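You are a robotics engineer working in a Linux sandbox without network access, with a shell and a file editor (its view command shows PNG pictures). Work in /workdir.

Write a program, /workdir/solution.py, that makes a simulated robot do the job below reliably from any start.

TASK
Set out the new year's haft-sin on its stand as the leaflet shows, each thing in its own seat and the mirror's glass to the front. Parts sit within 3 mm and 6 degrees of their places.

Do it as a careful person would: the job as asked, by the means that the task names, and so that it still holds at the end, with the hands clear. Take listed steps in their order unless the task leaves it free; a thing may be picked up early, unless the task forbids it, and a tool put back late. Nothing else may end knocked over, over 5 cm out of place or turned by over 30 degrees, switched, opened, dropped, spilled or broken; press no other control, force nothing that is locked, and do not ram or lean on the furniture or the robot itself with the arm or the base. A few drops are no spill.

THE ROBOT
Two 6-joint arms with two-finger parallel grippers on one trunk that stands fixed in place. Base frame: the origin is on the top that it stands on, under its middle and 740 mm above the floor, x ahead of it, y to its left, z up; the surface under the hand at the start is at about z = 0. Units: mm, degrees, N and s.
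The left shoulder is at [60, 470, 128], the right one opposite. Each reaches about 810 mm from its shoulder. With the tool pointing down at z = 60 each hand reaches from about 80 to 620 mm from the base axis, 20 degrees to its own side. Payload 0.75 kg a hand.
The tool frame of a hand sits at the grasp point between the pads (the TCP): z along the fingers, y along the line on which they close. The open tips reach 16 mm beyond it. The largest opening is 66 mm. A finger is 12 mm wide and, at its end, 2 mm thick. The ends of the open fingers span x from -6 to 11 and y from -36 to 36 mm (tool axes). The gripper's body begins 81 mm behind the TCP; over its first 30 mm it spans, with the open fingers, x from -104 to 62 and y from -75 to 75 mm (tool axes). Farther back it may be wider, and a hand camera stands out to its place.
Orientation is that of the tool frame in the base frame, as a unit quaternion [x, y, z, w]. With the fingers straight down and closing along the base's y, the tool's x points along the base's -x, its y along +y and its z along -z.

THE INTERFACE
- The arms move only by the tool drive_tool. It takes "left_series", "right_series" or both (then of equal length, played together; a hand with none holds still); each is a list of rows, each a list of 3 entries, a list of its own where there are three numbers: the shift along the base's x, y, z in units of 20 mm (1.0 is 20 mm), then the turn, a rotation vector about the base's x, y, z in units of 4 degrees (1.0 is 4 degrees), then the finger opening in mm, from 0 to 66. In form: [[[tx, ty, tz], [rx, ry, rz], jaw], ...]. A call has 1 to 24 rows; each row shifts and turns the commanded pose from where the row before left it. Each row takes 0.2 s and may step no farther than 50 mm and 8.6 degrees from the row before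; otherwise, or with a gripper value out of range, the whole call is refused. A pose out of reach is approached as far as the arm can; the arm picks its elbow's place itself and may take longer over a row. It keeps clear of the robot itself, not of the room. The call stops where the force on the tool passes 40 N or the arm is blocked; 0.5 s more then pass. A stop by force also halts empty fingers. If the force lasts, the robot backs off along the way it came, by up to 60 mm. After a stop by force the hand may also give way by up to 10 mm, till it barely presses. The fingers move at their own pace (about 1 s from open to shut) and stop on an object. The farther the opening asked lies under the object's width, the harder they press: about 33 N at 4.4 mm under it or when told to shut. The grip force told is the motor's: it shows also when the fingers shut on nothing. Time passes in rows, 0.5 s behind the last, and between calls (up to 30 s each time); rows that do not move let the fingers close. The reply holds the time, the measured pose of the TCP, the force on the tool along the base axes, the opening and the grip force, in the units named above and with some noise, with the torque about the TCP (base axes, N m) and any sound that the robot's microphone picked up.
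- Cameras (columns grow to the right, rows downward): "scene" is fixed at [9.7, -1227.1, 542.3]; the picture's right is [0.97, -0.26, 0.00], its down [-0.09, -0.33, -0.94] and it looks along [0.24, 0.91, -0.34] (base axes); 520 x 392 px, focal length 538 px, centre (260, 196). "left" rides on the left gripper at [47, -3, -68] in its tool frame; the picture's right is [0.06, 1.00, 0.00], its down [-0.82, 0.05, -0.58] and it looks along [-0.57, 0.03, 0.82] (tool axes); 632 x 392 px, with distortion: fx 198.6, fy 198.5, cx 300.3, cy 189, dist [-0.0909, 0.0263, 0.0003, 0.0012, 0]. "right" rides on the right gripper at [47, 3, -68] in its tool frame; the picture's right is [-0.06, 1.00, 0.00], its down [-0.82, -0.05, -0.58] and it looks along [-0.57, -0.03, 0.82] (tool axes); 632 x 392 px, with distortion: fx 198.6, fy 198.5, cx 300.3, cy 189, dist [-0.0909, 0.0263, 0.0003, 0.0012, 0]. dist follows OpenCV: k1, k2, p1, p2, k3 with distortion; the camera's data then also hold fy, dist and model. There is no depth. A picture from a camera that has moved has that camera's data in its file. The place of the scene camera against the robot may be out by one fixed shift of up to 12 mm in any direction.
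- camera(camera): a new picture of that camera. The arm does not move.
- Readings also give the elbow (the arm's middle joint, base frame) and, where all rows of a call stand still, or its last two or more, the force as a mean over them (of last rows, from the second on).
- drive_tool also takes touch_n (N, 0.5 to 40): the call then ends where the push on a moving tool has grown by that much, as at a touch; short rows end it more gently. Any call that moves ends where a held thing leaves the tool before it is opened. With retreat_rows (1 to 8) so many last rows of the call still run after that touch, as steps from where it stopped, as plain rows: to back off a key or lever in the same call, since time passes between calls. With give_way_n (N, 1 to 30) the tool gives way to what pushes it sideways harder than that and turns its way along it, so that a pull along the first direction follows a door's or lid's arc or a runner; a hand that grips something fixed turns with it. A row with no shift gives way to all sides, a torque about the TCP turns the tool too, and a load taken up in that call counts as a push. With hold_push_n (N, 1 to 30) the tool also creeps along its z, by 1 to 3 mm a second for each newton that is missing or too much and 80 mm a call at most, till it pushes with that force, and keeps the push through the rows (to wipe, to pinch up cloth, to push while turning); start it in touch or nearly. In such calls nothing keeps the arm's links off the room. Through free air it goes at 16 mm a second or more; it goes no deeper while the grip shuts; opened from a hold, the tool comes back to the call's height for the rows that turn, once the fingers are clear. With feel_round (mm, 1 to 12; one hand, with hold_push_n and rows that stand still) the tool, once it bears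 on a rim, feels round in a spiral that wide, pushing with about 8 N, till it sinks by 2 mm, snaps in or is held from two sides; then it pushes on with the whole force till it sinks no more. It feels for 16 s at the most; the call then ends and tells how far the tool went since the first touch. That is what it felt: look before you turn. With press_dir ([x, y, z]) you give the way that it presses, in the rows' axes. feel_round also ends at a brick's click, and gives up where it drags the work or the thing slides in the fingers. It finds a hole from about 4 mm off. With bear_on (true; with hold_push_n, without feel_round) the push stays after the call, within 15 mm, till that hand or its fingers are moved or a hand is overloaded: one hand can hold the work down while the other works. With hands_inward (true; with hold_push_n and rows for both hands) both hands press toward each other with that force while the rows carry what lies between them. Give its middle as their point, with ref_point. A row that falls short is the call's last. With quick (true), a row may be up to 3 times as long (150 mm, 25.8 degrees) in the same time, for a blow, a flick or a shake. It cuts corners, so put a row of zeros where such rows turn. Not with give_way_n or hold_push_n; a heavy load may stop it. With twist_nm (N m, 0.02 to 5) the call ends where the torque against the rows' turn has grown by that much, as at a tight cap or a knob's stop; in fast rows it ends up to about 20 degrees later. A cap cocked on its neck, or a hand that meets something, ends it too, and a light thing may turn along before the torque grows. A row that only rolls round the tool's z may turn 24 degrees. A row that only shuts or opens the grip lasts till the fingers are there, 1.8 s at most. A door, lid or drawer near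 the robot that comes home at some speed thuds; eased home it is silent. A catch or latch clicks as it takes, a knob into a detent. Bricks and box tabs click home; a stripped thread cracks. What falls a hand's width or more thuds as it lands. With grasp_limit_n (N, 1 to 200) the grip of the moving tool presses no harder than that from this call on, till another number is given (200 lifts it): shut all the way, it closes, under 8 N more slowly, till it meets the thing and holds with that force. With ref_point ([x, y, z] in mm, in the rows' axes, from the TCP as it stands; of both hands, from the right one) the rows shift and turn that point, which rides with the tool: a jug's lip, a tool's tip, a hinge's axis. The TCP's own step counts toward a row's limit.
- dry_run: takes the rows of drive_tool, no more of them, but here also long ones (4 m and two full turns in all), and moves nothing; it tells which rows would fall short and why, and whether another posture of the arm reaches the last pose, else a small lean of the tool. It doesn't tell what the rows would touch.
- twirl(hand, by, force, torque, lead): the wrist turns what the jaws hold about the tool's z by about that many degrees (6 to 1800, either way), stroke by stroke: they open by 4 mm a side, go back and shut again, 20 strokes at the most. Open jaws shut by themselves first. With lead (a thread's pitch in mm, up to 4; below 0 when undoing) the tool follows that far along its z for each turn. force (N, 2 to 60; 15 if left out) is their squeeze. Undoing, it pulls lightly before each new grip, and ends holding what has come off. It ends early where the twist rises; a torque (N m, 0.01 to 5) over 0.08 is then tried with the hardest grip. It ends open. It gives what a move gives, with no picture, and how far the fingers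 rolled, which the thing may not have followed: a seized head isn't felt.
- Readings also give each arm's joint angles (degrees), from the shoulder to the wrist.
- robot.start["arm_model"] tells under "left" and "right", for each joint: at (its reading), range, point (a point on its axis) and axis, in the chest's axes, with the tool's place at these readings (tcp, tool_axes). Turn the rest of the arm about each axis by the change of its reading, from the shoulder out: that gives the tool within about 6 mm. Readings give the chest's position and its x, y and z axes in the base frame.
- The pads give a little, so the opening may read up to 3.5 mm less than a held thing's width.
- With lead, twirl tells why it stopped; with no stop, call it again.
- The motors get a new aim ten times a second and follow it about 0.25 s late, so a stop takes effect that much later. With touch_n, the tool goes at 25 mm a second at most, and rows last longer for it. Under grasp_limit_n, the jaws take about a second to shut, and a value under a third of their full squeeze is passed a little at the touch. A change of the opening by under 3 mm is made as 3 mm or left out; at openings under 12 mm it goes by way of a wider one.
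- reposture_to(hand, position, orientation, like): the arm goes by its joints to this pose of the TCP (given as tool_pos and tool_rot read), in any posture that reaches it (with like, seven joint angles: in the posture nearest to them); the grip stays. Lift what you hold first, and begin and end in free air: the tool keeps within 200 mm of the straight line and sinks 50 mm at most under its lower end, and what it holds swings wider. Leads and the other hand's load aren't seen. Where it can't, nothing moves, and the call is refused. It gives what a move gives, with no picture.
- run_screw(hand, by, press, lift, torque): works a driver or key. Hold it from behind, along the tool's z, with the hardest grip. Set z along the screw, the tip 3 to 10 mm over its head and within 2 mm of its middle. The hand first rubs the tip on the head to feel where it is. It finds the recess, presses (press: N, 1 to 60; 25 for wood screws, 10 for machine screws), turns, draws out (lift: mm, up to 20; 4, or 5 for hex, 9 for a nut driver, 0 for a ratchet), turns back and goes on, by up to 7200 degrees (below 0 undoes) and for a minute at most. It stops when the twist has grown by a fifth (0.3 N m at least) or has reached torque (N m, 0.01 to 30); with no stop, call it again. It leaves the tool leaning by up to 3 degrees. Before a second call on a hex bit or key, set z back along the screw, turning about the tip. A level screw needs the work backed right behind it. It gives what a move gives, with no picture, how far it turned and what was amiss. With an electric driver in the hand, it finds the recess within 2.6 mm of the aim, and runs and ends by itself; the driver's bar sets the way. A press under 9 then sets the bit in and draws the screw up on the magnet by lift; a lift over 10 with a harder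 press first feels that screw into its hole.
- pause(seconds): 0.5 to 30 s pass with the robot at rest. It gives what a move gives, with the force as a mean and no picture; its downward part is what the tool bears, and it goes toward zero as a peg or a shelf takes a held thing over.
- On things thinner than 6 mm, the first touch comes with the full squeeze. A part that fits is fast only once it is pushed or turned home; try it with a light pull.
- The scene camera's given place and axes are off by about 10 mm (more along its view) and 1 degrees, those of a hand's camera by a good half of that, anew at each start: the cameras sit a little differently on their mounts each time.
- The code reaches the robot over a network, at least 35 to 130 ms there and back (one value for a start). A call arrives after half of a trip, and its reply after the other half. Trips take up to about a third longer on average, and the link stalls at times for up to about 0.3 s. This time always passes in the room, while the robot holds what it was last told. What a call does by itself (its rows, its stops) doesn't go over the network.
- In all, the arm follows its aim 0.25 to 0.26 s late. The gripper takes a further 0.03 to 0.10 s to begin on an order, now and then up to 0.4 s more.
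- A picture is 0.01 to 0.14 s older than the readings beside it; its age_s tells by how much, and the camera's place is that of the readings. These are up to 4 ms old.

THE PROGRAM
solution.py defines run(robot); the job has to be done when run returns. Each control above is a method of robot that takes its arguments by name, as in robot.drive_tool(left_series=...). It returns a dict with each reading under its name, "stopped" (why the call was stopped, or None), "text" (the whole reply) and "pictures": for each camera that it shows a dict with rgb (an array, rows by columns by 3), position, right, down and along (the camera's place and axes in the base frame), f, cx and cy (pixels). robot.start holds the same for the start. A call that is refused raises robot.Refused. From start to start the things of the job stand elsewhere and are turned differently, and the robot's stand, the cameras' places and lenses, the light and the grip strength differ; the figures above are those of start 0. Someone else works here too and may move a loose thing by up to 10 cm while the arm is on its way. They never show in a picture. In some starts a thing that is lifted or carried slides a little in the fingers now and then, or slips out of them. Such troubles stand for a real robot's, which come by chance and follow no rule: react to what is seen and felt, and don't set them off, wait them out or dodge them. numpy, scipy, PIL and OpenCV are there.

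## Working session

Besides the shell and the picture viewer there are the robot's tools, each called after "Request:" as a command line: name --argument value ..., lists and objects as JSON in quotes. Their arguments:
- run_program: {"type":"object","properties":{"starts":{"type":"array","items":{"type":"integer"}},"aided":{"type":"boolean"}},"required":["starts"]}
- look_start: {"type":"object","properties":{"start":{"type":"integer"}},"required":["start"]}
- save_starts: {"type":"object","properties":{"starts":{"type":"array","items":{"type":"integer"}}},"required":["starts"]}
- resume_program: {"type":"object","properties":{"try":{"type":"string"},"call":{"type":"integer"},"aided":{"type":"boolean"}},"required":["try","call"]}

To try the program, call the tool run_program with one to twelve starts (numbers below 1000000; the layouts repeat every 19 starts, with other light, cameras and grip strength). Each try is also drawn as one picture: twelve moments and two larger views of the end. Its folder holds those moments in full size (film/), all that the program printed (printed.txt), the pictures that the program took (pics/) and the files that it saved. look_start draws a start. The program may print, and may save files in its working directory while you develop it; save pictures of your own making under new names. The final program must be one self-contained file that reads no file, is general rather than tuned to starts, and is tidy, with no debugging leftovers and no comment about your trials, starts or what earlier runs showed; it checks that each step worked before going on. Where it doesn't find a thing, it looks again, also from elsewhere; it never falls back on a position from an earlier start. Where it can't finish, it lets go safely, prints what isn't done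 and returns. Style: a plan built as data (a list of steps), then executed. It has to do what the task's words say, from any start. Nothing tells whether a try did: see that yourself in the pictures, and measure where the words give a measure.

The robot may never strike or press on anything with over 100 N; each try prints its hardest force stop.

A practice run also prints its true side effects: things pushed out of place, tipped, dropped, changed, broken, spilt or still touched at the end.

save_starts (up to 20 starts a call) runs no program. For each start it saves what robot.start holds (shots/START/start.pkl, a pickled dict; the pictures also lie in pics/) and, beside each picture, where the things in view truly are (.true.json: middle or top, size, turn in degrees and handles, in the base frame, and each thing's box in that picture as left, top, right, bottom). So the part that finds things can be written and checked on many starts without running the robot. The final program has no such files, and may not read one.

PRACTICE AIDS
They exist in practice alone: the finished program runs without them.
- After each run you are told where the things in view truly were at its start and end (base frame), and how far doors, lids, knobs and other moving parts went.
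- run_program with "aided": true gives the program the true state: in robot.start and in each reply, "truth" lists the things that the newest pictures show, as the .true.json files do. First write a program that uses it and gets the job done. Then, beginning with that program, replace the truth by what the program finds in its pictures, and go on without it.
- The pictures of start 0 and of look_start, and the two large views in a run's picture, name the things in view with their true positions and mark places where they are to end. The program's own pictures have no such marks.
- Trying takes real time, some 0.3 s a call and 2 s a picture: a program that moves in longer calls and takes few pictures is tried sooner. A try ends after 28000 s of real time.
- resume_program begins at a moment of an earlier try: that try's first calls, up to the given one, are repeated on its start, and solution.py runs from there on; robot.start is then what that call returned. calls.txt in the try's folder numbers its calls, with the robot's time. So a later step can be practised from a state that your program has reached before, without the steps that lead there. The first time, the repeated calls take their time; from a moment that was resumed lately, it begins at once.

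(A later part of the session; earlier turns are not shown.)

```bash
cd /workdir; ls; ls runs | tail -20; wc -l src/*.py; ls dev old keep
```

```text
dev
keep
old
pics
runs
shots
solution.py
src
start0
tab.py
tab.txt
v
019_start8
020_start1
020_start4
020_start8
020_start9
021_start8
022_start8
023_start8
024_start1
024_start10
024_start6
024_start8
025_start4
025_start8
026_start8
026_start9
027_start11
027_start2
027_start3
027_start7
  137 src/a_geom.py
  242 src/b_shape.py
  260 src/c_view.py
  201 src/d_arm.py
  193 src/e_see.py
  184 src/f_plan.py
  177 src/g_work.py
  308 src/h_hand.py
  225 src/i_job.py
 1927 total
dev:
__pycache__
ba.py
build.py
calib_off.py
cam.py
chk.py
cmdq.py
colst.py
cq.py
drv.py
ed.py
fake.py
fake_top.py
fing.py
fing2.py
fing3.py
fr.py
jfit.py
kfit.py
kin.py
ledge.py
lib.py
mem.py
mnt.py
moved.py
noise.py
osc2.py
plan_off.py
plot.py
prof.py
pv.py
rec.py
rect.py
replay.py
resume.py
side.py
sq.sh
standfit.py
steps.py
t_gar.py
t_hunt.py
t_side.py
t_side2.py
trk.py
vw.py
x_egg.py
x_fine.py
x_osc.py
x_side.py
x_survey.py
x_top.py
x_try.py

keep:
026_start8
026_start9

old:
src_015
src_020
src_024
src_027
```

```bash
cd /workdir; cat src/a_geom.py src/b_shape.py
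```

```text
"""Sets out the haft-sin on its stand, step by step as the leaflet shows.

Each arm first calibrates itself and its camera on the stand and on its own
fingers.  Things are found by their colours, measured by fitting their outlines
to the hand cameras' pictures, and looked at again before they are gripped,
in the hand, and in their seats.  Units: mm, degrees, N.
"""
import copy
import itertools
from contextlib import suppress
from dataclasses import dataclass, field, replace
from functools import lru_cache

import cv2
import numpy as np
from scipy.optimize import least_squares
from scipy.spatial.transform import Rotation

# ------------------------------------------------------------------ geometry

X, Y, Z = np.eye(3)
ORIGIN = np.zeros(3)


def turn(axis, degrees):
    """Rotation matrices about an axis, one for each angle given."""
    x, y, z = axis
    cross = np.array([[0, -z, y], [z, 0, -x], [-y, x, 0]])
    angle = np.radians(degrees)[..., None, None]
    return np.eye(3) + np.sin(angle) * cross + (1 - np.cos(angle)) * (cross @ cross)


def from_rotvec(vector):
    return Rotation.from_rotvec(vector, degrees=True).as_matrix()


def to_rotvec(matrix):
    return Rotation.from_matrix(matrix).as_rotvec(degrees=True)


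def frame(position=(0, 0, 0), rotation=np.eye(3)):
    """4 x 4 poses from positions and rotation matrices."""
    batch = np.broadcast_shapes(np.shape(position)[:-1], np.shape(rotation)[:-2])
    pose = np.zeros(batch + (4, 4))
    pose[..., :3, :3], pose[..., :3, 3], pose[..., 3, 3] = rotation, position, 1
    return pose


inverse = np.linalg.inv
length = np.linalg.norm


def carry(pose, points):
    """Points given in a pose's own axes, in the axes that the pose is given in."""
    points = np.asarray(points, float)
    if points.ndim == 1:
        return pose[..., :3, :3] @ points + pose[..., :3, 3]
    return points @ np.swapaxes(pose[..., :3, :3], -1, -2) + pose[..., None, :3, 3]


def shifted(pose, shift):
    return frame(shift) @ pose


def nudged(pose, step, pivot=ORIGIN):
    """The pose shifted by step[:3] and turned by step[3:] about a point of its own."""
    rotation = from_rotvec(step[..., 3:]) @ pose[..., :3, :3]
    return frame(carry(pose, pivot) + step[..., :3] - rotation @ pivot, rotation)


def offset(pose, origin, pivot=ORIGIN):
    """The step that nudges origin to pose."""
    turned = pose[..., :3, :3] @ np.swapaxes(origin[..., :3, :3], -1, -2)
    return np.concatenate([carry(pose, pivot) - carry(origin, pivot), to_rotvec(turned)], -1)


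def angle_between(a, b):
    return np.degrees(np.arccos(np.clip(a @ b / length(a) / length(b), -1, 1)))


def righting(axis, to=Z):
    """The least rotation that lays one unit vector along another."""
    normal = np.cross(axis, to)
    if length(normal) < 1e-9:
        return np.eye(3) if axis @ to > 0 else turn(X, 180)
    return turn(normal / length(normal), angle_between(axis, to))


def pointing(heading, lean):
    """Tool rotation: fingers down, leaning by `lean` toward the compass `heading`."""
    return turn(Z, heading) @ turn(Y, 180 - np.asarray(lean, float))


# ---------------------------------------------------------------- kinematics

UPPER_ARM = np.array([59.55, 0, 300])
FOREARM, HAND = 300.0, 199.7
JOINT_LOW = np.array([-165, -80, 32, -100, 18, -165])
JOINT_HIGH = np.array([165, 65, 172, 100, 121, 165])


class Linkage:
    """An arm's nominal geometry; `sense` is the way its waist and rolls count."""

    def __init__(self, shoulder, sense):
        self.shoulder, self.sense = np.array(shoulder, float), sense

    def forward(self, joints):
        waist, lift, elbow, roll, pitch, twist = np.moveaxis(joints, -1, 0)
        upper = turn(Z, self.sense * waist) @ turn(Y, lift)
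        fore = upper @ turn(Y, elbow)
        hand = fore @ turn(Z, self.sense * roll) @ turn(Y, pitch) @ turn(Z, self.sense * twist)
        tip = self.shoulder + upper @ UPPER_ARM + fore[..., 2] * FOREARM + hand[..., 2] * HAND
        return frame(tip, hand)

    def elbow(self, joints):
        return self.shoulder + turn(Z, self.sense * joints[..., 0]) @ turn(Y, joints[..., 1]) @ UPPER_ARM

    def solve(self, pose):
        """Joint angles for tool poses; the elbow comes out straight beyond reach."""
        wrist = pose[..., :3, 3] - pose[..., :3, 2] * HAND - self.shoulder
        upper = length(UPPER_ARM)
        kink = np.degrees(np.arctan2(UPPER_ARM[0], UPPER_ARM[2]))
        span = length(wrist, axis=-1).clip(10, upper + FOREARM - 1e-6)
        heading = np.degrees(np.arctan2(wrist[..., 1], wrist[..., 0]))
        slope = np.arctan2(length(wrist[..., :2], axis=-1), wrist[..., 2])
        at_shoulder = np.arccos((upper ** 2 + span ** 2 - FOREARM ** 2) / (2 * upper * span))
        at_elbow = np.arccos((upper ** 2 + FOREARM ** 2 - span ** 2) / (2 * upper * FOREARM))
        lift, elbow = np.degrees(slope - at_shoulder) - kink, 180 - np.degrees(at_elbow) + kink
        hand = np.swapaxes(turn(Z, heading) @ turn(Y, lift + elbow), -1, -2) @ pose[..., :3, :3]
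        roll = np.degrees(np.arctan2(hand[..., 1, 2], hand[..., 0, 2]))
        pitch = np.degrees(np.arccos(hand[..., 2, 2].clip(-1, 1)))
        twist = np.degrees(np.arctan2(hand[..., 2, 1], -hand[..., 2, 0]))
        return np.stack([self.sense * heading, lift, elbow,
                         self.sense * roll, pitch, self.sense * twist], -1)


# -------------------------------------------------------------------- shapes

@dataclass(eq=False)
class Piece:
    """A convex part of a thing, or a flat patch (decal) on such a part."""
    points: np.ndarray
    colour: str
    decals: list = field(default_factory=list)
    dark: bool = False      # it looks darker than whatever lies round it
    crisp: bool = True      # its border with the thing's other pieces shows
    floor: float = -np.inf  # its outline is only true above this height,
    mouth: float = 0        # or where it is seen through an opening of this radius there

    def faces(self, eye):
        a, b, c = self.points[np.arange(3) * len(self.points) // 3]
        return np.cross(b - a, c - a) @ (eye - a) > 0

    def shows(self, points, eye):
        shown = points[:, 2] > self.floor
        if self.mouth and eye[2] > self.floor:
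            level = points + (eye - points) * (self.floor - points[:, 2:]) / (eye[2] - points[:, 2:])
            shown |= length(level[:, :2], axis=1) < self.mouth
        return shown


def sunk(shape, depth, mouth=0):
    """A shape whose lowest part is down in a seat."""
    return [replace(piece, floor=max(piece.floor, depth), mouth=mouth, decals=sunk(piece.decals, depth, mouth))
            for piece in shape]


def ring(radius, z, x=0.0, y=0.0, count=40):
    angles = np.arange(count) * 2 * np.pi / count
    return np.c_[x + radius * np.cos(angles), y + radius * np.sin(angles), np.full(count, z)]


def lathed(colour, *profile, at=(0, 0), decals=(), **looks):
    """A piece turned about an upright axis through (radius, height) points."""
    return Piece(np.vstack([ring(*point, *at) for point in profile]), colour, list(decals), **looks)


def polygon(*corners):
    """Points along a polygon's sides, close enough together to be cut off behind a camera."""
    corners = np.array(corners, float)
    return np.vstack([np.linspace(a, b, int(length(b - a) / 10) + 1, endpoint=False)
                      for a, b in zip(corners, np.roll(corners, -1, 0))])


def rectangle(x0, x1, y0, y1, z):
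    return polygon((x0, y0, z), (x1, y0, z), (x1, y1, z), (x0, y1, z))


def block(colour, x0, x1, y0, y1, z0, z1, decals=(), **looks):
    top = rectangle(x0, x1, y0, y1, z1)
    return Piece(np.vstack([rectangle(x0, x1, y0, y1, z0), top]), colour,
                 [Piece(top, colour), *decals], **looks)


def finger_shape(jaw, sections):
    """Both fingers from (z, x from, x to, inner y, outer y) cuts, y beyond the opening."""
    points = np.array([(x, jaw / 2 + y, z) for z, x0, x1, y0, y1 in sections
                       for x in (x0, x1) for y in (y0, y1)])
    return [Piece(points * [1, side, 1], "finger", dark=True, floor=sections[-1][0] + 2)
            for side in (1, -1)]


def arch(x, *corners):
    """The corners of a pointed arch that faces the front, from its (y, z) corners on one side."""
    return np.array([(x, -y, z) for y, z in corners] + [(x, y, z) for y, z in corners[-2::-1]])


def mirror_shape():
    rim = [(49.3, 19), (49.3, 100.5), (35.3, 128), (0, 149.8)]
    glass = arch(-5.8, (41.3, 26), (41.3, 96.7), (29.5, 120), (0, 138.7))
    return [Piece(np.vstack([arch(x, *rim) for x in (-5.8, 5.8)]), "gold",
                  [Piece(glass, "any", floor=30)], floor=24)]


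def garlic_shape():
    """Eight cloves under a neck."""
    angles = np.radians(np.linspace(-22.5, 22.5, 5))
    ridge = np.c_[np.cos(angles), np.sin(angles), 0 * angles] * (1 + 0.046 * np.cos(8 * angles))[:, None]
    profile = [(0, 0), (8.9, 0), (16.7, 5.6), (19.8, 14.3), (16.5, 25.1), (5.7, 32.6)]
    clove = np.vstack([radius * ridge + z * Z for radius, z in profile])
    return ([Piece(carry(frame(rotation=turn(Z, 45 * number)), clove), "lilac", crisp=False) for number in range(8)]
            + [lathed("lilac", profile[-1], (2.8, 40.2), crisp=False)])


def stand_shape():
    def hole(outline):
        return Piece(outline, "wood", dark=True)

    board = [hole(ring(SEAT_RADIUS, BOARD_TOP, x, y)) for x, ys in BOWL_ROWS for y in ys]
    step = [hole(ring(SEAT_RADIUS, STEP_TOP, BACK_ROW, side * STICK_Y)) for side in (1, -1)]
    slot = hole(rectangle(BACK_ROW - 4.1, BACK_ROW + 4.1, -25.3, 25.3, STEP_TOP))
    cups = [lathed("gold", (8, 25), (20.2, 38), (20.2, 39.7), at=(0, side * CUP_Y), floor=36)
            for side in (1, -1)]
    return [block("wood", -108, 108, -168, 168, TRAY_TOP, BOARD_TOP, board, dark=True, floor=10),
            block("wood", 44.1, 108, -168, 168, BOARD_TOP, STEP_TOP, step + [slot], dark=True), *cups]


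FINGERTIP = [(14.7, -1.0, 8.8, 0, 1.7), (-20, -13.9, 15.6, 3.6, 17.5)]
FINGER_PARTS = [[FINGERTIP[0], (-36, -19.8, 19, 5.2, 25)],
                [(-32, -19, 19, 4.8, 25), (-45, -24, 26, 5, 45), (-75, -34, 26, 6, 50)]]

# The stand, in its own axes: origin on the table under its middle, x to its back.
TRAY_TOP, BOARD_TOP, STEP_TOP = 6.0, 23.7, 41.5
FRONT_ROW, MIDDLE_ROW, BACK_ROW = -73.9, -3.9, 76.1
BOWL_ROWS = [(FRONT_ROW, (-114, -38, 38, 114)), (MIDDLE_ROW, (-76, 0, 76))]
SEAT_RADIUS, SEAT_DEPTH, STICK_Y, CUP_Y = 16.4, 8.5, 122.1, 142.0
STAND = stand_shape()


@dataclass(eq=False)
class Kind:
    """A kind of thing, in its own axes: origin under its foot, z up."""
    name: str
    shape: list
    signs: list          # (colour, points) to know it by; "not red" is for points round it
    radius: float
    height: float
    hold: float          # the height at which it is gripped
    width: float         # how wide it is there
    squeeze: float       # the force that it is gripped with
    count: int = 1
    round: bool = True
    stands: bool = True  # without a holder or a seat
    spins: tuple = (0,)  # turns about its axis that make it look different

    @property
    def points(self):
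        return np.vstack([piece.points for piece in self.shape])

    @property
    def body(self):
        """Signs that hold however it lies: points all through it, and all its colours."""
        colours = {p.colour for piece in self.shape for p in (piece, *piece.decals)} - {"any", "white"}
        inner = np.vstack([0.8 * piece.points + 0.2 * piece.points.mean(0) for piece in self.shape])
        return [(" or ".join(sorted(colours)), inner[np.linspace(0, len(inner) - 1, 53).astype(int)])]

    def resting(self, rotation):
        """Its pose on a level floor, turned like this, with its middle over the origin."""
        middle = rotation[:, 2] * self.height / 2
        return frame((-middle[0], -middle[1], -(self.points @ rotation[2]).min()), rotation)

    def rests(self):
        """A round thing's poses on a level floor: upright, and on each side that it may come to lie on."""
        radii, heights = length(self.points[:, :2], axis=1), self.points[:, 2]
        hull = cv2.convexHull(np.float32(np.c_[np.r_[radii, -radii], np.r_[heights, heights]]))[:, 0]
        tilts = {round(np.degrees(np.arctan2(up, out)) / 8) * 8
                 for out, up in np.roll(hull, -1, 0) - hull if up >= 0 and np.hypot(out, up) > 7}
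        return [self.resting(turn(Z, heading) @ turn(Y, tilt))
                for tilt in tilts | {0} for heading in (range(0, 360, 10) if 0 < tilt < 175 else [0])]


def spots(*rings):
    return np.vstack([ring(radius, z, count=12 if radius > 5 else 3) for radius, z in rings])


def bowl(name, glaze, filling, height=34, *heap):
    rim = [Piece(ring(28.1, 34.2), glaze), Piece(ring(24.9, 34.2), filling, dark=filling in ("wine", "grass"))]
    shape = [lathed("any", (15.8, 0), (15.8, 5), crisp=False),
             lathed("any", (18, 5), (24.6, 13), (28.1, 21), (28.1, 34.2), decals=rim), *heap]
    signs = [(filling, spots((5, 34), (18, 34))), (glaze, spots((26.5, 34))),
             ("not " + filling, spots((40, 34)))]
    return Kind(name, shape, signs, 28.3, height, hold=27, width=56.2, squeeze=28)


def egg(name, paint):
    heights, radii = [0, 4, 10, 17, 25, 33, 40, 45, 48], [7, 12, 16.8, 18.9, 18.7, 16.2, 13, 8.4, 2]
    cuts = [0, 14.8, 17.8, 22.7, 27.1, 34.3, 36.5, 48]
    shape = [lathed(colour, *[(np.interp(z, heights, radii), z)
                              for z in [low, high] + [z for z in heights if low < z < high]])
             for colour, low, high in zip([paint, "gold"] * 4, cuts, cuts[1:])]
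    signs = [(paint, spots((2, 42), (9, 41))), ("not " + paint, spots((26, 28)))]
    return Kind(name, shape, signs, 19, 48, hold=20, width=37.8, squeeze=22)


APPLE = Kind("apple", [lathed("red", (8.7, 0), (17.9, 8.6), (21.2, 20), (19, 33)),
                       lathed("red", (19, 33), (10.6, 38.8)), lathed("any", (0.9, 36), (0.9, 42), dark=True)],
             [("red", spots((4, 30), (12, 28), (18, 24))), ("not red", spots((28, 22)))],
             21.3, 42, hold=27, width=41, squeeze=18)
GARLIC = Kind("garlic", garlic_shape(),
              [("lilac", spots((4, 24), (10, 20), (16, 16))), ("not lilac", spots((27, 16)))],
              21, 40, hold=21.5, width=39, squeeze=18, spins=np.arange(0, 45, 7.5))
STICK = Kind("candlestick",
             [lathed("gold", (15.8, 0), (15.8, 8), crisp=False, decals=[Piece(ring(15.8, 8), "gold")]),
              lathed("gold", (7, 14), (8.1, 22), (6.2, 32), crisp=False),
              lathed("gold", (6.2, 32), (9.2, 41), (6, 46), crisp=False),
              lathed("gold", (17, 48.5), (17, 50.5)),
              lathed("gold", (10.6, 50.5), (10.6, 66.5), crisp=False,
                     decals=[Piece(ring(10.6, 66.5), "gold"), Piece(ring(6.9, 64.5), "any", dark=True)])],
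             [("gold", spots((2, 25), (13, 50))), ("gold", spots((11, 4))), ("gold", spots((9, 65))),
              ("not gold", spots((25, 56)))],
             17, 67, hold=59, width=21.2, squeeze=25, count=2)
CANDLE = Kind("candle", [lathed("red", (5.9, 0), (6.2, 77.5), (2.4, 85.3))],
              [("red", spots((2, 55), (2, 75))), ("red", spots((2, 28), (2, 40))),
               ("not red", spots((16, 75)))],
              6.5, 90, hold=66, width=12.4, squeeze=18, count=2, stands=False)
MIRROR = Kind("mirror", mirror_shape(),
              [("gold", arch(0, (31, 124), (15, 135), (0, 144))),
               ("gold", [(0, 45, z) for z in range(40, 110, 15)]),
               ("gold", [(0, -45, z) for z in range(40, 110, 15)])],
              50, 150, hold=140, width=11.6, squeeze=33, round=False, stands=False)
COIN_BOWL = bowl("coin bowl", "blue", "gold", 37)
SUMAC_BOWL = bowl("sumac bowl", "white", "wine", 41)
PURPLE_BOWL = bowl("purple bowl", "purple", "purple")
YELLOW_BOWL = bowl("yellow bowl", "gold", "gold")
PUDDING_BOWL = bowl("pudding bowl", "pink", "brown")
OLEASTER_BOWL = bowl("oleaster bowl", "green", "brown", 42)
SPROUT_BOWL = bowl("sprout bowl", "teal", "grass", 62,
                   lathed("pink", (22.5, 42), (22.5, 45.4), decals=[Piece(ring(22.5, 45.4), "grass", dark=True)]),
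                   lathed("grass", (21, 45.4), (23, 60), floor=np.inf))
RED_EGG, BLUE_EGG = egg("red egg", "red"), egg("blue egg", "blue")
KINDS = [STICK, CANDLE, MIRROR, OLEASTER_BOWL, SPROUT_BOWL, PUDDING_BOWL, BLUE_EGG, RED_EGG,
         PURPLE_BOWL, COIN_BOWL, YELLOW_BOWL, SUMAC_BOWL, GARLIC, APPLE]


@dataclass(eq=False)
class Thing:
    """A thing in the room, and where it was last seen."""
    kind: Kind
    pose: np.ndarray
    home: np.ndarray = None  # its pose when it last stood beside the stand

    @property
    def place(self):
        return self.pose[:3, 3]

    @property
    def middle(self):
        return carry(self.pose, Z * self.kind.height / 2)

    @property
    def heights(self):
        return carry(self.pose, self.kind.points)[:, 2]

    @property
    def toppled(self):
        return angle_between(self.pose[:3, 2], Z) > 20
```

```bash
cd /workdir; cat src/c_view.py src/d_arm.py
```

```text
# ------------------------------------------------------------------ pictures

# Hue, saturation and value, with the table as white.
COLOURS = {
    "red": ((-10, 9), (0.42, 1), (0.45, 2)),
    "gold": ((35, 52), (0.33, 1), (0.45, 2)),
    "green": ((110, 150), (0.16, 1), (0.5, 2)),
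    "grass": ((72, 150), (0.28, 1), (0, 0.62)),
    "teal": ((175, 198), (0.2, 1), (0.45, 2)),
    "blue": ((212, 234), (0.2, 1), (0.4, 2)),
    "purple": ((254, 282), (0.22, 1), (0, 2)),
    "lilac": ((240, 310), (0.035, 0.16), (0.55, 2)),
    "pink": ((305, 352), (0.09, 0.3), (0.8, 2)),
    "wine": ((330, 351), (0.2, 0.7), (0, 0.75)),
    "brown": ((5, 26), (0.22, 0.7), (0, 0.85)),
    "wood": ((10, 27), (0.16, 0.8), (0, 1.0)),
    "white": ((0, 360), (0, 0.13), (0.8, 2)),
}
TONES = np.float32([[0.35, 1.2, 0.4], [0.45, -1.2, 0.4], [0.2, 0, -0.8]])  # brightness and two tints


def within(values, low, high):
    """1 between two bounds, fading to 0 a third beyond either."""
    return np.minimum(3 * values / max(low, 1e-6) - 2, 4 - 3 * values / high).clip(0, 1)


class View:
    """A hand camera's picture, undistorted, and the pose it was taken from."""

    BORDER = np.array([24, 16])

    def __init__(self, picture, joints, jaw):
        self.joints, self.jaw = joints, jaw
        self.pose = self.tool = None
        self.focal = np.array([picture["f"], picture.get("fy", picture["f"])])
        centre = np.array([picture["cx"], picture["cy"]])
        self.centre = centre + self.BORDER
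        raw = np.asarray(picture["rgb"], np.float32) / 255
        self.size = np.array(raw.shape[1::-1]) + 2 * self.BORDER
        lens = [np.c_[np.r_[np.diag(self.focal), [[0, 0]]], np.r_[c, 1]] for c in (centre, self.centre)]
        maps = cv2.initUndistortRectifyMap(lens[0], np.array(picture.get("dist", [0.] * 5), float),
                                           None, lens[1], tuple(self.size.tolist()), cv2.CV_32FC1)
        self.inside = cv2.remap(np.ones(raw.shape[:2], np.uint8), *maps, cv2.INTER_NEAREST)
        rgb = cv2.remap(raw, *maps, cv2.INTER_CUBIC, borderMode=cv2.BORDER_REPLICATE)
        rgb = cv2.GaussianBlur(rgb / self.white(raw), (0, 0), 0.6).clip(0.01, None)
        self.tones = rgb @ TONES
        self.hsv = cv2.cvtColor(rgb, cv2.COLOR_RGB2HSV).astype(np.float16)

    @staticmethod
    def white(raw):
        """The colour of the pale table and tray in this picture."""
        pixels = cv2.blur(raw, (5, 5))[::4, ::4].reshape(-1, 3)
        top, bottom = pixels.max(1), pixels.min(1)
        pale = (bottom > 0.68 * top) & (top > 0.55 * np.percentile(top, 95))
        if pale.sum() < 50:
            return np.float32([0.8, 0.8, 0.8])
        unclipped = pale & (top < 0.97)
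        tinted = pixels[unclipped if unclipped.sum() > 50 else pale]
        tint = np.median(tinted / tinted.mean(1, keepdims=True), 0)
        return (tint * np.median(pixels[pale].mean(1))).astype(np.float32)

    def like(self, colour, pixels):
        """How much each of these pixels looks like a named colour, from 0 to 1."""
        hue, saturation, value = np.moveaxis(lookup(self.hsv, pixels).astype(np.float32), -1, 0)
        (first, last), saturations, values = COLOURS[colour]
        off_hue = abs((hue - (first + last) / 2 + 180) % 360 - 180) - (last - first) / 2
        return (1 - off_hue / 8).clip(0, 1) * within(saturation, *saturations) * within(value, *values)

    def agreement(self, pixels, pieces):
        """From 0.4 to 1: whether each pixel has the colour of its piece."""
        colours, found = np.array([piece.colour for piece in pieces]), np.full(pixels.shape[:-1], 0.5)
        for colour in COLOURS.keys() & set(colours):
            found[..., colours == colour] = self.like(colour, pixels[..., colours == colour, :])
        return 0.4 + 0.6 * found

    def pixels(self, local):
        """Pixels of points given in the camera's own axes."""
        return local[..., :2] / np.maximum(local[..., 2:], 1e-3) * self.focal + self.centre

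    def project(self, points):
        return self.pixels(carry(inverse(self.pose), points))

    def on_level(self, pixels, height):
        """Where the rays through these pixels meet a level plane."""
        flat = (np.asarray(pixels, float) - self.centre) / self.focal
        rays = np.concatenate([flat, np.ones(flat.shape[:-1] + (1,))], -1) @ self.pose[:3, :3].T
        eye = self.pose[:3, 3]
        return eye + rays * (height - eye[2]) / np.minimum(rays[..., 2:], -1e-3)

    def hulls(self, shape, pose):
        """(piece, its hull in pixels, the hull's corners on the thing), back to front."""
        local = inverse(self.pose) @ pose
        eye = inverse(local)[:3, 3]
        for solid in sorted(shape, key=lambda s: -abs(s.points[:, 2].mean() - eye[2])):
            for piece in [solid] + [d for d in solid.decals if d.faces(eye)]:
                seen = carry(local, piece.points)
                ahead = seen[:, 2] > 3
                if ahead.sum() >= 3:
                    pixels = self.pixels(seen[ahead])
                    order = cv2.convexHull(pixels.astype(np.float32), returnPoints=False)[:, 0]
                    yield piece, pixels[order], piece.points[ahead][order]

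    def paint(self, hulls):
        """A picture of which hull lies on top at each pixel, counted from 1."""
        labels = np.zeros(self.size[::-1], np.uint8)
        for number, (_, pixels, _) in enumerate(hulls, 1):
            cv2.fillConvexPoly(labels, np.rint(pixels * 16).astype(np.int32), number % 256 or 1, shift=4)
        return labels

    def unhidden(self, bodies=()):
        """The pixels that neither the fingers nor these (shape, pose) bodies cover."""
        bodies = list(bodies) + [(finger_shape(self.jaw, part), self.tool) for part in FINGER_PARTS]
        covered = self.paint(h for shape, pose in bodies for h in self.hulls(shape, pose))
        free = (self.inside > 0) & (covered == 0)
        return cv2.erode(free.astype(np.uint8), np.ones((7, 7), np.uint8), borderValue=0)

    def outline(self, shape, pose, free, spacing=3.0):
        """Visible edge points on the thing, their outward normals and their pieces."""
        hulls = list(self.hulls(shape, pose))
        labels, local = self.paint(hulls), inverse(self.pose) @ pose
        found = [(np.zeros((0, 3)), np.zeros((0, 2)), np.zeros(0, object))]
        for number, (piece, pixels, corners) in enumerate(hulls, 1):
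            sides = np.roll(pixels, -1, 0) - pixels
            spans = length(sides, axis=1) + 1e-9
            along = np.arange(0, spans.sum(), spacing)
            side = np.searchsorted(np.cumsum(spans), along, side="right")
            part = (along - (np.cumsum(spans) - spans)[side]) / spans[side]
            after = (side + 1) % len(pixels)
            depth = carry(local, corners)[:, 2]
            weight = part / depth[after] / (part / depth[after] + (1 - part) / depth[side])
            points = corners[side] + (corners[after] - corners[side]) * weight[:, None]
            normals = sides[side, ::-1] * [1, -1] / spans[side, None]
            at = pixels[side] + sides[side] * part[:, None]
            inner = lookup(labels, at - 1.2 * normals).astype(int)
            outer = lookup(labels, at + 1.7 * normals)
            own = (inner >= number) & (inner <= number + len(piece.decals))
            keep = own & (outer < number) & (lookup(free, at) > 0) & piece.shows(points, inverse(local)[:3, 3])
            if not piece.crisp:
                keep &= outer == 0
            found.append((points[keep], normals[keep], np.full(keep.sum(), piece, object)))
        return [np.concatenate(column) for column in zip(*found)]

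    @lru_cache(maxsize=6)
    def slopes(self, blur):
        """The brightness's two slopes, and the products of the slopes of all three tones."""
        soft = cv2.GaussianBlur(self.tones, (0, 0), blur)
        across, down = (cv2.Sobel(soft, cv2.CV_32F, *way, scale=blur / 3) for way in ((1, 0), (0, 1)))
        products = [(a * b) @ np.ones(3, np.float32) for a, b in ((across, across), (across, down), (down, down))]
        return [across[..., 0].copy(), down[..., 0].copy(), *products]

    def contrast(self, pixels, normals, dark, blur):
        """How clearly an edge runs through each pixel, square to its normal, from 0 to 1."""
        at, (u, v) = pixels.astype(np.float32), normals.T.astype(np.float32)
        x, y, xx, xy, yy = (cv2.remap(image, at, None, cv2.INTER_LINEAR) for image in self.slopes(blur))
        square = (u * u * xx + 2 * u * v * xy + v * v * yy).clip(0)
        strength = np.where(dark, u * x + v * y, np.sqrt(square)) - np.sqrt((xx + yy - square).clip(0))
        return strength.clip(0) / (abs(strength) + 0.1)

    def edges(self, pixels, normals, dark, reach):
        """Distance along each normal to the likeliest edge, and that edge's strength."""
        steps = np.arange(-reach - 1.5, reach + 1.51, 0.5)
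        at = (pixels[:, None] + normals[:, None] * steps[:, None]).astype(np.float32)
        tones = cv2.remap(self.tones, at, None, cv2.INTER_LINEAR, borderMode=cv2.BORDER_REPLICATE)
        slope, steps = tones[:, 4:] - tones[:, :-4], steps[2:-2]
        slope = np.where(dark[:, None], slope[..., 0], length(slope, axis=2))
        middle = slope[:, 1:-1]
        peak = (middle >= slope[:, :-2]) & (middle > slope[:, 2:]) & (middle > 0.02)
        merit = peak * np.sqrt(middle.clip(0, 0.4)) * np.exp(-(steps[1:-1] / reach) ** 2)
        rows, best = np.arange(len(pixels)), merit.argmax(1) + 1
        before, top, after = (slope[rows, best + k] for k in (-1, 0, 1))
        finer = (0.25 * (before - after) / np.minimum(before - 2 * top + after, -1e-9)).clip(-0.5, 0.5)
        return steps[best] + finer, top * (merit.max(1) > 0)


def lookup(image, pixels):
    """The image's values at the nearest pixels; zero beyond its border."""
    column, row = np.moveaxis(np.rint(pixels).astype(int), -1, 0)
    inside = (column >= 0) & (column < image.shape[1]) & (row >= 0) & (row < image.shape[0])
    values = image[row * inside, column * inside]
    values[~inside] = 0
    return values


@dataclass
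class Fit:
    """A pose fitted to edges, what they tell of it, and how many agree in place and in colour."""
    pose: np.ndarray
    information: np.ndarray
    hits: int = 0
    share: float = 0.0
    merit: float = 0.0


def surest(fit, freer):
    """A fit, unless one that was left more freedom is clearly better."""
    return freer if freer.merit > 1.12 * fit.merit + 3 else fit


def edge_scores(looks, shape, guess, poses, blur):
    """How well the outlines for poses near a guess lie on the pictures' edges."""
    scores = -1e-6 * length(offset(poses, guess), axis=1)
    for view, free in looks:
        points, normals, pieces = view.outline(shape, guess, free, spacing=2 + 2 * blur)
        if len(points):
            pixels = view.pixels(carry(inverse(view.pose) @ poses, points))
            dark = np.array([piece.dark for piece in pieces])
            scores += (view.contrast(pixels, normals, dark, blur) * lookup(free, pixels)
                       * view.agreement(pixels - 1.5 * normals, pieces)).sum(1)
    return scores


def ranked(looks, shape, guess, poses, blur):
    return poses[np.argsort(-edge_scores(looks, shape, guess, poses, blur))]


def lattice(spans, spacings):
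    """Every step, in three shifts and three turns, on a grid within the spans."""
    counts = np.ceil(np.array(spans) / spacings - 0.25).astype(int)
    return np.array(list(itertools.product(*[range(-n, n + 1) for n in counts]))) * spacings


def fit_edges(looks, shape, guess, spread, reaches, anchor=None, pivot=ORIGIN):
    """Moves a shape till its outline lies on the edges in (view, free mask) looks.

    `spread` tells how far, in three shifts and three turns about the pivot, the
    pose may stray from `anchor` (the guess, if none is given).
    """
    pose, prior = guess, np.diag(1 / np.square(np.array(spread, float)))
    anchor = guess if anchor is None else anchor
    for reach in reaches:
        marks = []
        for view, free in looks:
            points, normals, pieces = view.outline(shape, pose, free)
            if len(points):
                pixels = view.project(carry(pose, points))
                dark = np.array([piece.dark for piece in pieces])
                distance, strength = view.edges(pixels, normals, dark, reach)
                edge = (pixels * normals).sum(1) + distance
                coloured = view.agreement(pixels + normals * (distance[:, None] - 1.5), pieces)
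                marks.append((view, points, normals, edge, np.minimum(strength / 0.12, 1), coloured))
        if not marks:
            return Fit(guess, np.zeros((6, 6)))
        for _ in range(3):
            information, pull = np.zeros((6, 6)), prior @ offset(anchor, pose, pivot)
            hits = total = merit = 0
            for view, points, normals, edge, weight, coloured in marks:
                world = carry(pose, points)
                local = carry(inverse(view.pose), world)
                across = normals * view.focal / local[:, 2:]
                slope = np.c_[across, -(across * local[:, :2]).sum(1) / local[:, 2]] @ view.pose[:3, :3].T
                jacobian = np.c_[slope, np.radians(np.cross(world - carry(pose, pivot), slope))]
                error = edge - (view.pixels(local) * normals).sum(1)
                trust = weight / (1 + (error / (0.3 * reach)) ** 2) ** 2
                information += jacobian.T @ (jacobian * trust[:, None])
                pull += jacobian.T @ (trust * error)
                hits, total = hits + int(((abs(error) < 0.9) & (weight > 0)).sum()), total + len(error)
                merit += coloured @ (np.sqrt(weight) * np.exp(-error ** 2))
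            pose = nudged(pose, np.linalg.solve(information + prior, pull), pivot)
    return Fit(pose, information, hits, hits / total, merit)


# ---------------------------------------------------------------------- arms

class Trouble(Exception):
    """A move or a step didn't go as it should."""


class NoWay(Trouble):
    """A move wasn't begun, for want of room."""


# How far an arm may be out: joint zeros, place of its base, shift and turn of its camera.
FLAW_SPREAD = np.array([2, 1, 1, 4, 4, 5, 10, 10, 4, 6, 6, 6, 0.6, 0.6, 0.6])
LEARNING = np.array([0.25, 0.4, 0.45, 0.25, 0.3, 0.25])  # how much of a joint's miss is put down to sag
OPEN = 66.0


def trailing(joints):
    """By how many degrees gravity pulls each joint off its aim, and friction holds it back."""
    _, lift, elbow, roll, pitch, _ = np.radians(joints).T
    hand = np.sin(lift + elbow) * np.cos(pitch) + np.cos(lift + elbow) * np.sin(pitch) * np.cos(roll)
    weight = 0.2 * np.cos(lift) + np.sin(lift) + 0.75 * np.sin(lift + elbow) + 0.13 * hand
    gravity = np.outer(weight, [0, 0.9, 0, 0, 0, 0]) + np.outer(hand, [0, 0, 0.1, 0, 0.58, 0]) + [0, 0, 0.5, 0, 0, 0]
    return gravity, np.outer(abs(weight), [0, 0.48, 0, 0, 0, 0]) + [0.28, 0.08, 0.42, 0.1, 0.08, 0.25]


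def camera_pose(picture):
    axes = np.array([picture[axis] for axis in ("right", "down", "along")]).T
    return frame(picture["position"], Rotation.from_matrix(axes).as_matrix())


class Arm:
    """An arm and its camera; it drives to true poses despite friction and false readings."""

    def __init__(self, robot, side):
        self.robot, self.side = robot, side
        model = robot.start["arm_model"][side]
        self.linkage = Linkage(np.add(robot.start["chest position"], model["point"][1]),
                               np.sign(model["axis"][0][2]))
        self.flaws, self.sag = np.zeros(len(FLAW_SPREAD)), np.zeros(6)
        self.correction = np.eye(4)              # of the tool's pose, by the latest sight of the stand
        self.jaw, self.load = OPEN, None
        self.grip = self.first_grip = np.eye(4)  # the load's pose in the tool, now and as it was taken
        self.read(robot.pause(seconds=1))
        self.command, self.adrift = self.linkage.forward(self.joints), True  # adrift: it is only a guess
        self.mount = inverse(self.command) @ camera_pose(self.picture())

    def read(self, reply):
        """Takes up a reply; the tool's place refines the joints' rounded angles."""
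        joints = np.delete(reply[self.side + "_joint angles"], 2)
        tips = self.linkage.forward(joints + np.eye(7, 6) * 0.01)[:, :3, 3]
        slope = (tips[:6] - tips[6]).T / 0.01
        miss = reply[self.side + "_tool_pos"] - tips[6]
        self.joints = joints + slope.T @ np.linalg.solve(slope @ slope.T + np.eye(3), miss)
        self.opening = reply[self.side + "_opening"]
        if self.load:
            self.load.pose = self.tool @ self.grip

    def tool_at(self, joints, flaws=None):
        flaws = self.flaws if flaws is None else flaws
        return self.correction @ shifted(self.linkage.forward(joints + flaws[:6]), flaws[6:9])

    def eye(self, flaws=None):
        """The camera's true pose in the tool's axes."""
        return nudged(self.mount, (self.flaws if flaws is None else flaws)[9:])

    def joints_for(self, poses):
        return self.linkage.solve(shifted(inverse(self.correction) @ poses, -self.flaws[6:9])) - self.flaws[:6]

    @property
    def tool(self):
        return self.tool_at(self.joints)

    @property
    def slipped(self):
        return self.load and self.opening < self.load.kind.width - 7

    def picture(self):
        return self.robot.camera(camera=self.side)["pictures"][self.side]

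    def look(self):
        view = View(self.picture(), self.joints, self.opening)
        dump(self) #D
        return self.locate(view)

    def locate(self, view):
        view.tool = self.tool_at(view.joints)
        view.pose = view.tool @ self.eye()
        return view

    def call(self, control, **arguments):
        """Calls a control that moves this arm; a stop or a refusal is a Trouble."""
        try:
            reply = control(**arguments)
            self.read(reply)
            complaint = f"the {self.load.kind.name} has slipped out" if self.slipped else reply["stopped"]
        except self.robot.Refused as refusal:
            complaint = f"refused: {refusal}"
        if complaint:
            self.command, self.adrift = self.linkage.forward(self.joints), True
            raise Trouble(f"{self.side} arm: {complaint}")

    def reposture(self, pose):
        """Goes to a pose by the joints, after which the commanded pose is known exactly."""
        self.call(self.robot.reposture_to, hand=self.side, position=list(pose[:3, 3]),
                  orientation=list(Rotation.from_matrix(pose[:3, :3]).as_quat()),
                  like=list(np.insert(self.linkage.solve(pose), 2, 0)))
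        self.command, self.adrift = pose, False

    def holding(self):
        """The commanded pose that keeps the arm where it is."""
        return self.linkage.forward(self.joints + self.sag - trailing(self.joints[None])[0][0])

    def anchor(self):
        """In free air, makes sure of the commanded pose if it is only a guess."""
        if self.adrift:
            self.reposture(self.holding())

    def send(self, commands, jaw=None, still=2, **options):
        """Plays commanded poses, one to a row, and then rests for some rows."""
        self.jaw = self.jaw if jaw is None else float(np.clip(jaw, 0, OPEN))
        rows = []
        for pose in commands:
            step, self.command = offset(pose, self.command), pose
            count = int(max(length(step[:3]) / 45, length(step[3:]) / 8)) + 1
            rows += [[list(step[:3] / 20 / count), list(step[3:] / 4 / count), self.jaw]] * count
        rows += [[[0, 0, 0], [0, 0, 0], self.jaw]] * still
        for first in range(0, len(rows), 24):
            self.call(self.robot.drive_tool, **{self.side + "_series": rows[first:first + 24]}, **options)

    def steer(self, path, still=2, free=True):
        """Drives through joint angles, leading each joint by its sag and friction.

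        After a move through free air, what is left of the miss corrects the sag.
        """
        path = np.atleast_2d(path)
        steps = np.diff(np.vstack([self.joints, path]), axis=0)
        way = np.sign(steps) * (abs(steps) > 0.01)
        gravity, friction = trailing(path)
        self.send(self.linkage.forward(path + self.sag - gravity + friction * way), still=still)
        if free and not self.adrift:
            self.sag += LEARNING * (path[-1] - self.joints).clip(-1, 1) * abs(way[-1])

    def glide(self, goal, pace=9, free=True):
        """Drives straight to a pose, by about `pace` mm to a row."""
        step = offset(goal, self.tool)
        rows = int(length(step * np.repeat([1, 4], 3)) / pace) + 2
        self.steer(self.joints_for(nudged(self.tool, np.outer(np.arange(1, rows + 1) / rows, step))), free=free)

    def set_jaw(self, jaw, **options):
        self.send([], jaw, still=3, **options)

    def feel_round(self):
        """Feels in a spiral for the seat on whose rim the load bears, and presses it in."""
        with suppress(Trouble):  # to find the seat counts as a stop
            self.send([], still=3, hold_push_n=4, feel_round=4.5, press_dir=[0, 0, -1])
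            self.command, self.adrift = self.holding(), True
        note('  felt',Rec.last['stopped'],[l for l in Rec.last['text'].split('\n') if 'went' in l]) #D

    def at_height(self, joints, point, height):
        """These joint angles with the shoulder turned to bring a point of the tool to a height."""
        joints = np.array(joints)
        for _ in range(3):
            here = carry(self.tool_at(joints), point)
            lever = length(here[:2] - self.linkage.shoulder[:2])
            joints[1] += np.degrees((here[2] - height) / lever)
        return joints

    def landing(self, joints, point, height):
        return carry(self.tool_at(self.at_height(joints, point, height)), point)[:2]

    def line_up(self, pose, point, rise, tolerance):
        """Hovers so that the shoulder alone can then lower a point of the tool to its place.

        Friction makes the big joints coarse, so the last trimming is left to the wrist.
        """
        goal = carry(pose, point)
        hover = self.at_height(self.joints_for(pose), point, goal[2] + rise)
        for attempt in range(7):
            landing = self.landing(self.joints, point, goal[2])
            miss, wanted = goal[:2] - landing, self.joints.copy()
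            astray = abs(hover - self.joints) > [0.3, np.inf, 0.6, 1.5, 1.5, 0.7]
            too_high = carry(self.tool, point)[2] - goal[2] - rise
            note('  line',miss,'dz',too_high,'dq',hover-self.joints) #D
            if astray.any():
                wanted = np.where(astray | (abs(hover - self.joints) > 0.15), hover, wanted)
            elif length(miss) > tolerance + 0.05 * attempt:
                slope = np.array([self.landing(self.joints + step, point, goal[2]) - landing
                                  for step in np.eye(6)[3:5]]).T
                wanted[3:5] += slope.T @ np.linalg.solve(slope @ slope.T + 0.1 * np.eye(2), miss)
            elif abs(too_high) < 0.4 * rise:
                return
            level = self.at_height(wanted, point, goal[2] + rise)
            wanted[1] = level[1] if abs(level[1] - self.joints[1]) > 0.03 * rise else self.joints[1]
            self.steer(np.linspace(self.joints, wanted, int(abs(wanted - self.joints).max() / 1.2) + 2)[1:])

    def lower(self, point, height):
        """Lowers a point of the tool by the shoulder alone; returns the height that it gets to."""
        rows = int(abs(carry(self.tool, point)[2] - height) / 3) + 2
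        self.steer(np.linspace(self.joints, self.at_height(self.joints, point, height), rows + 1)[1:], free=False)
        return carry(self.tool, point)[2]
```

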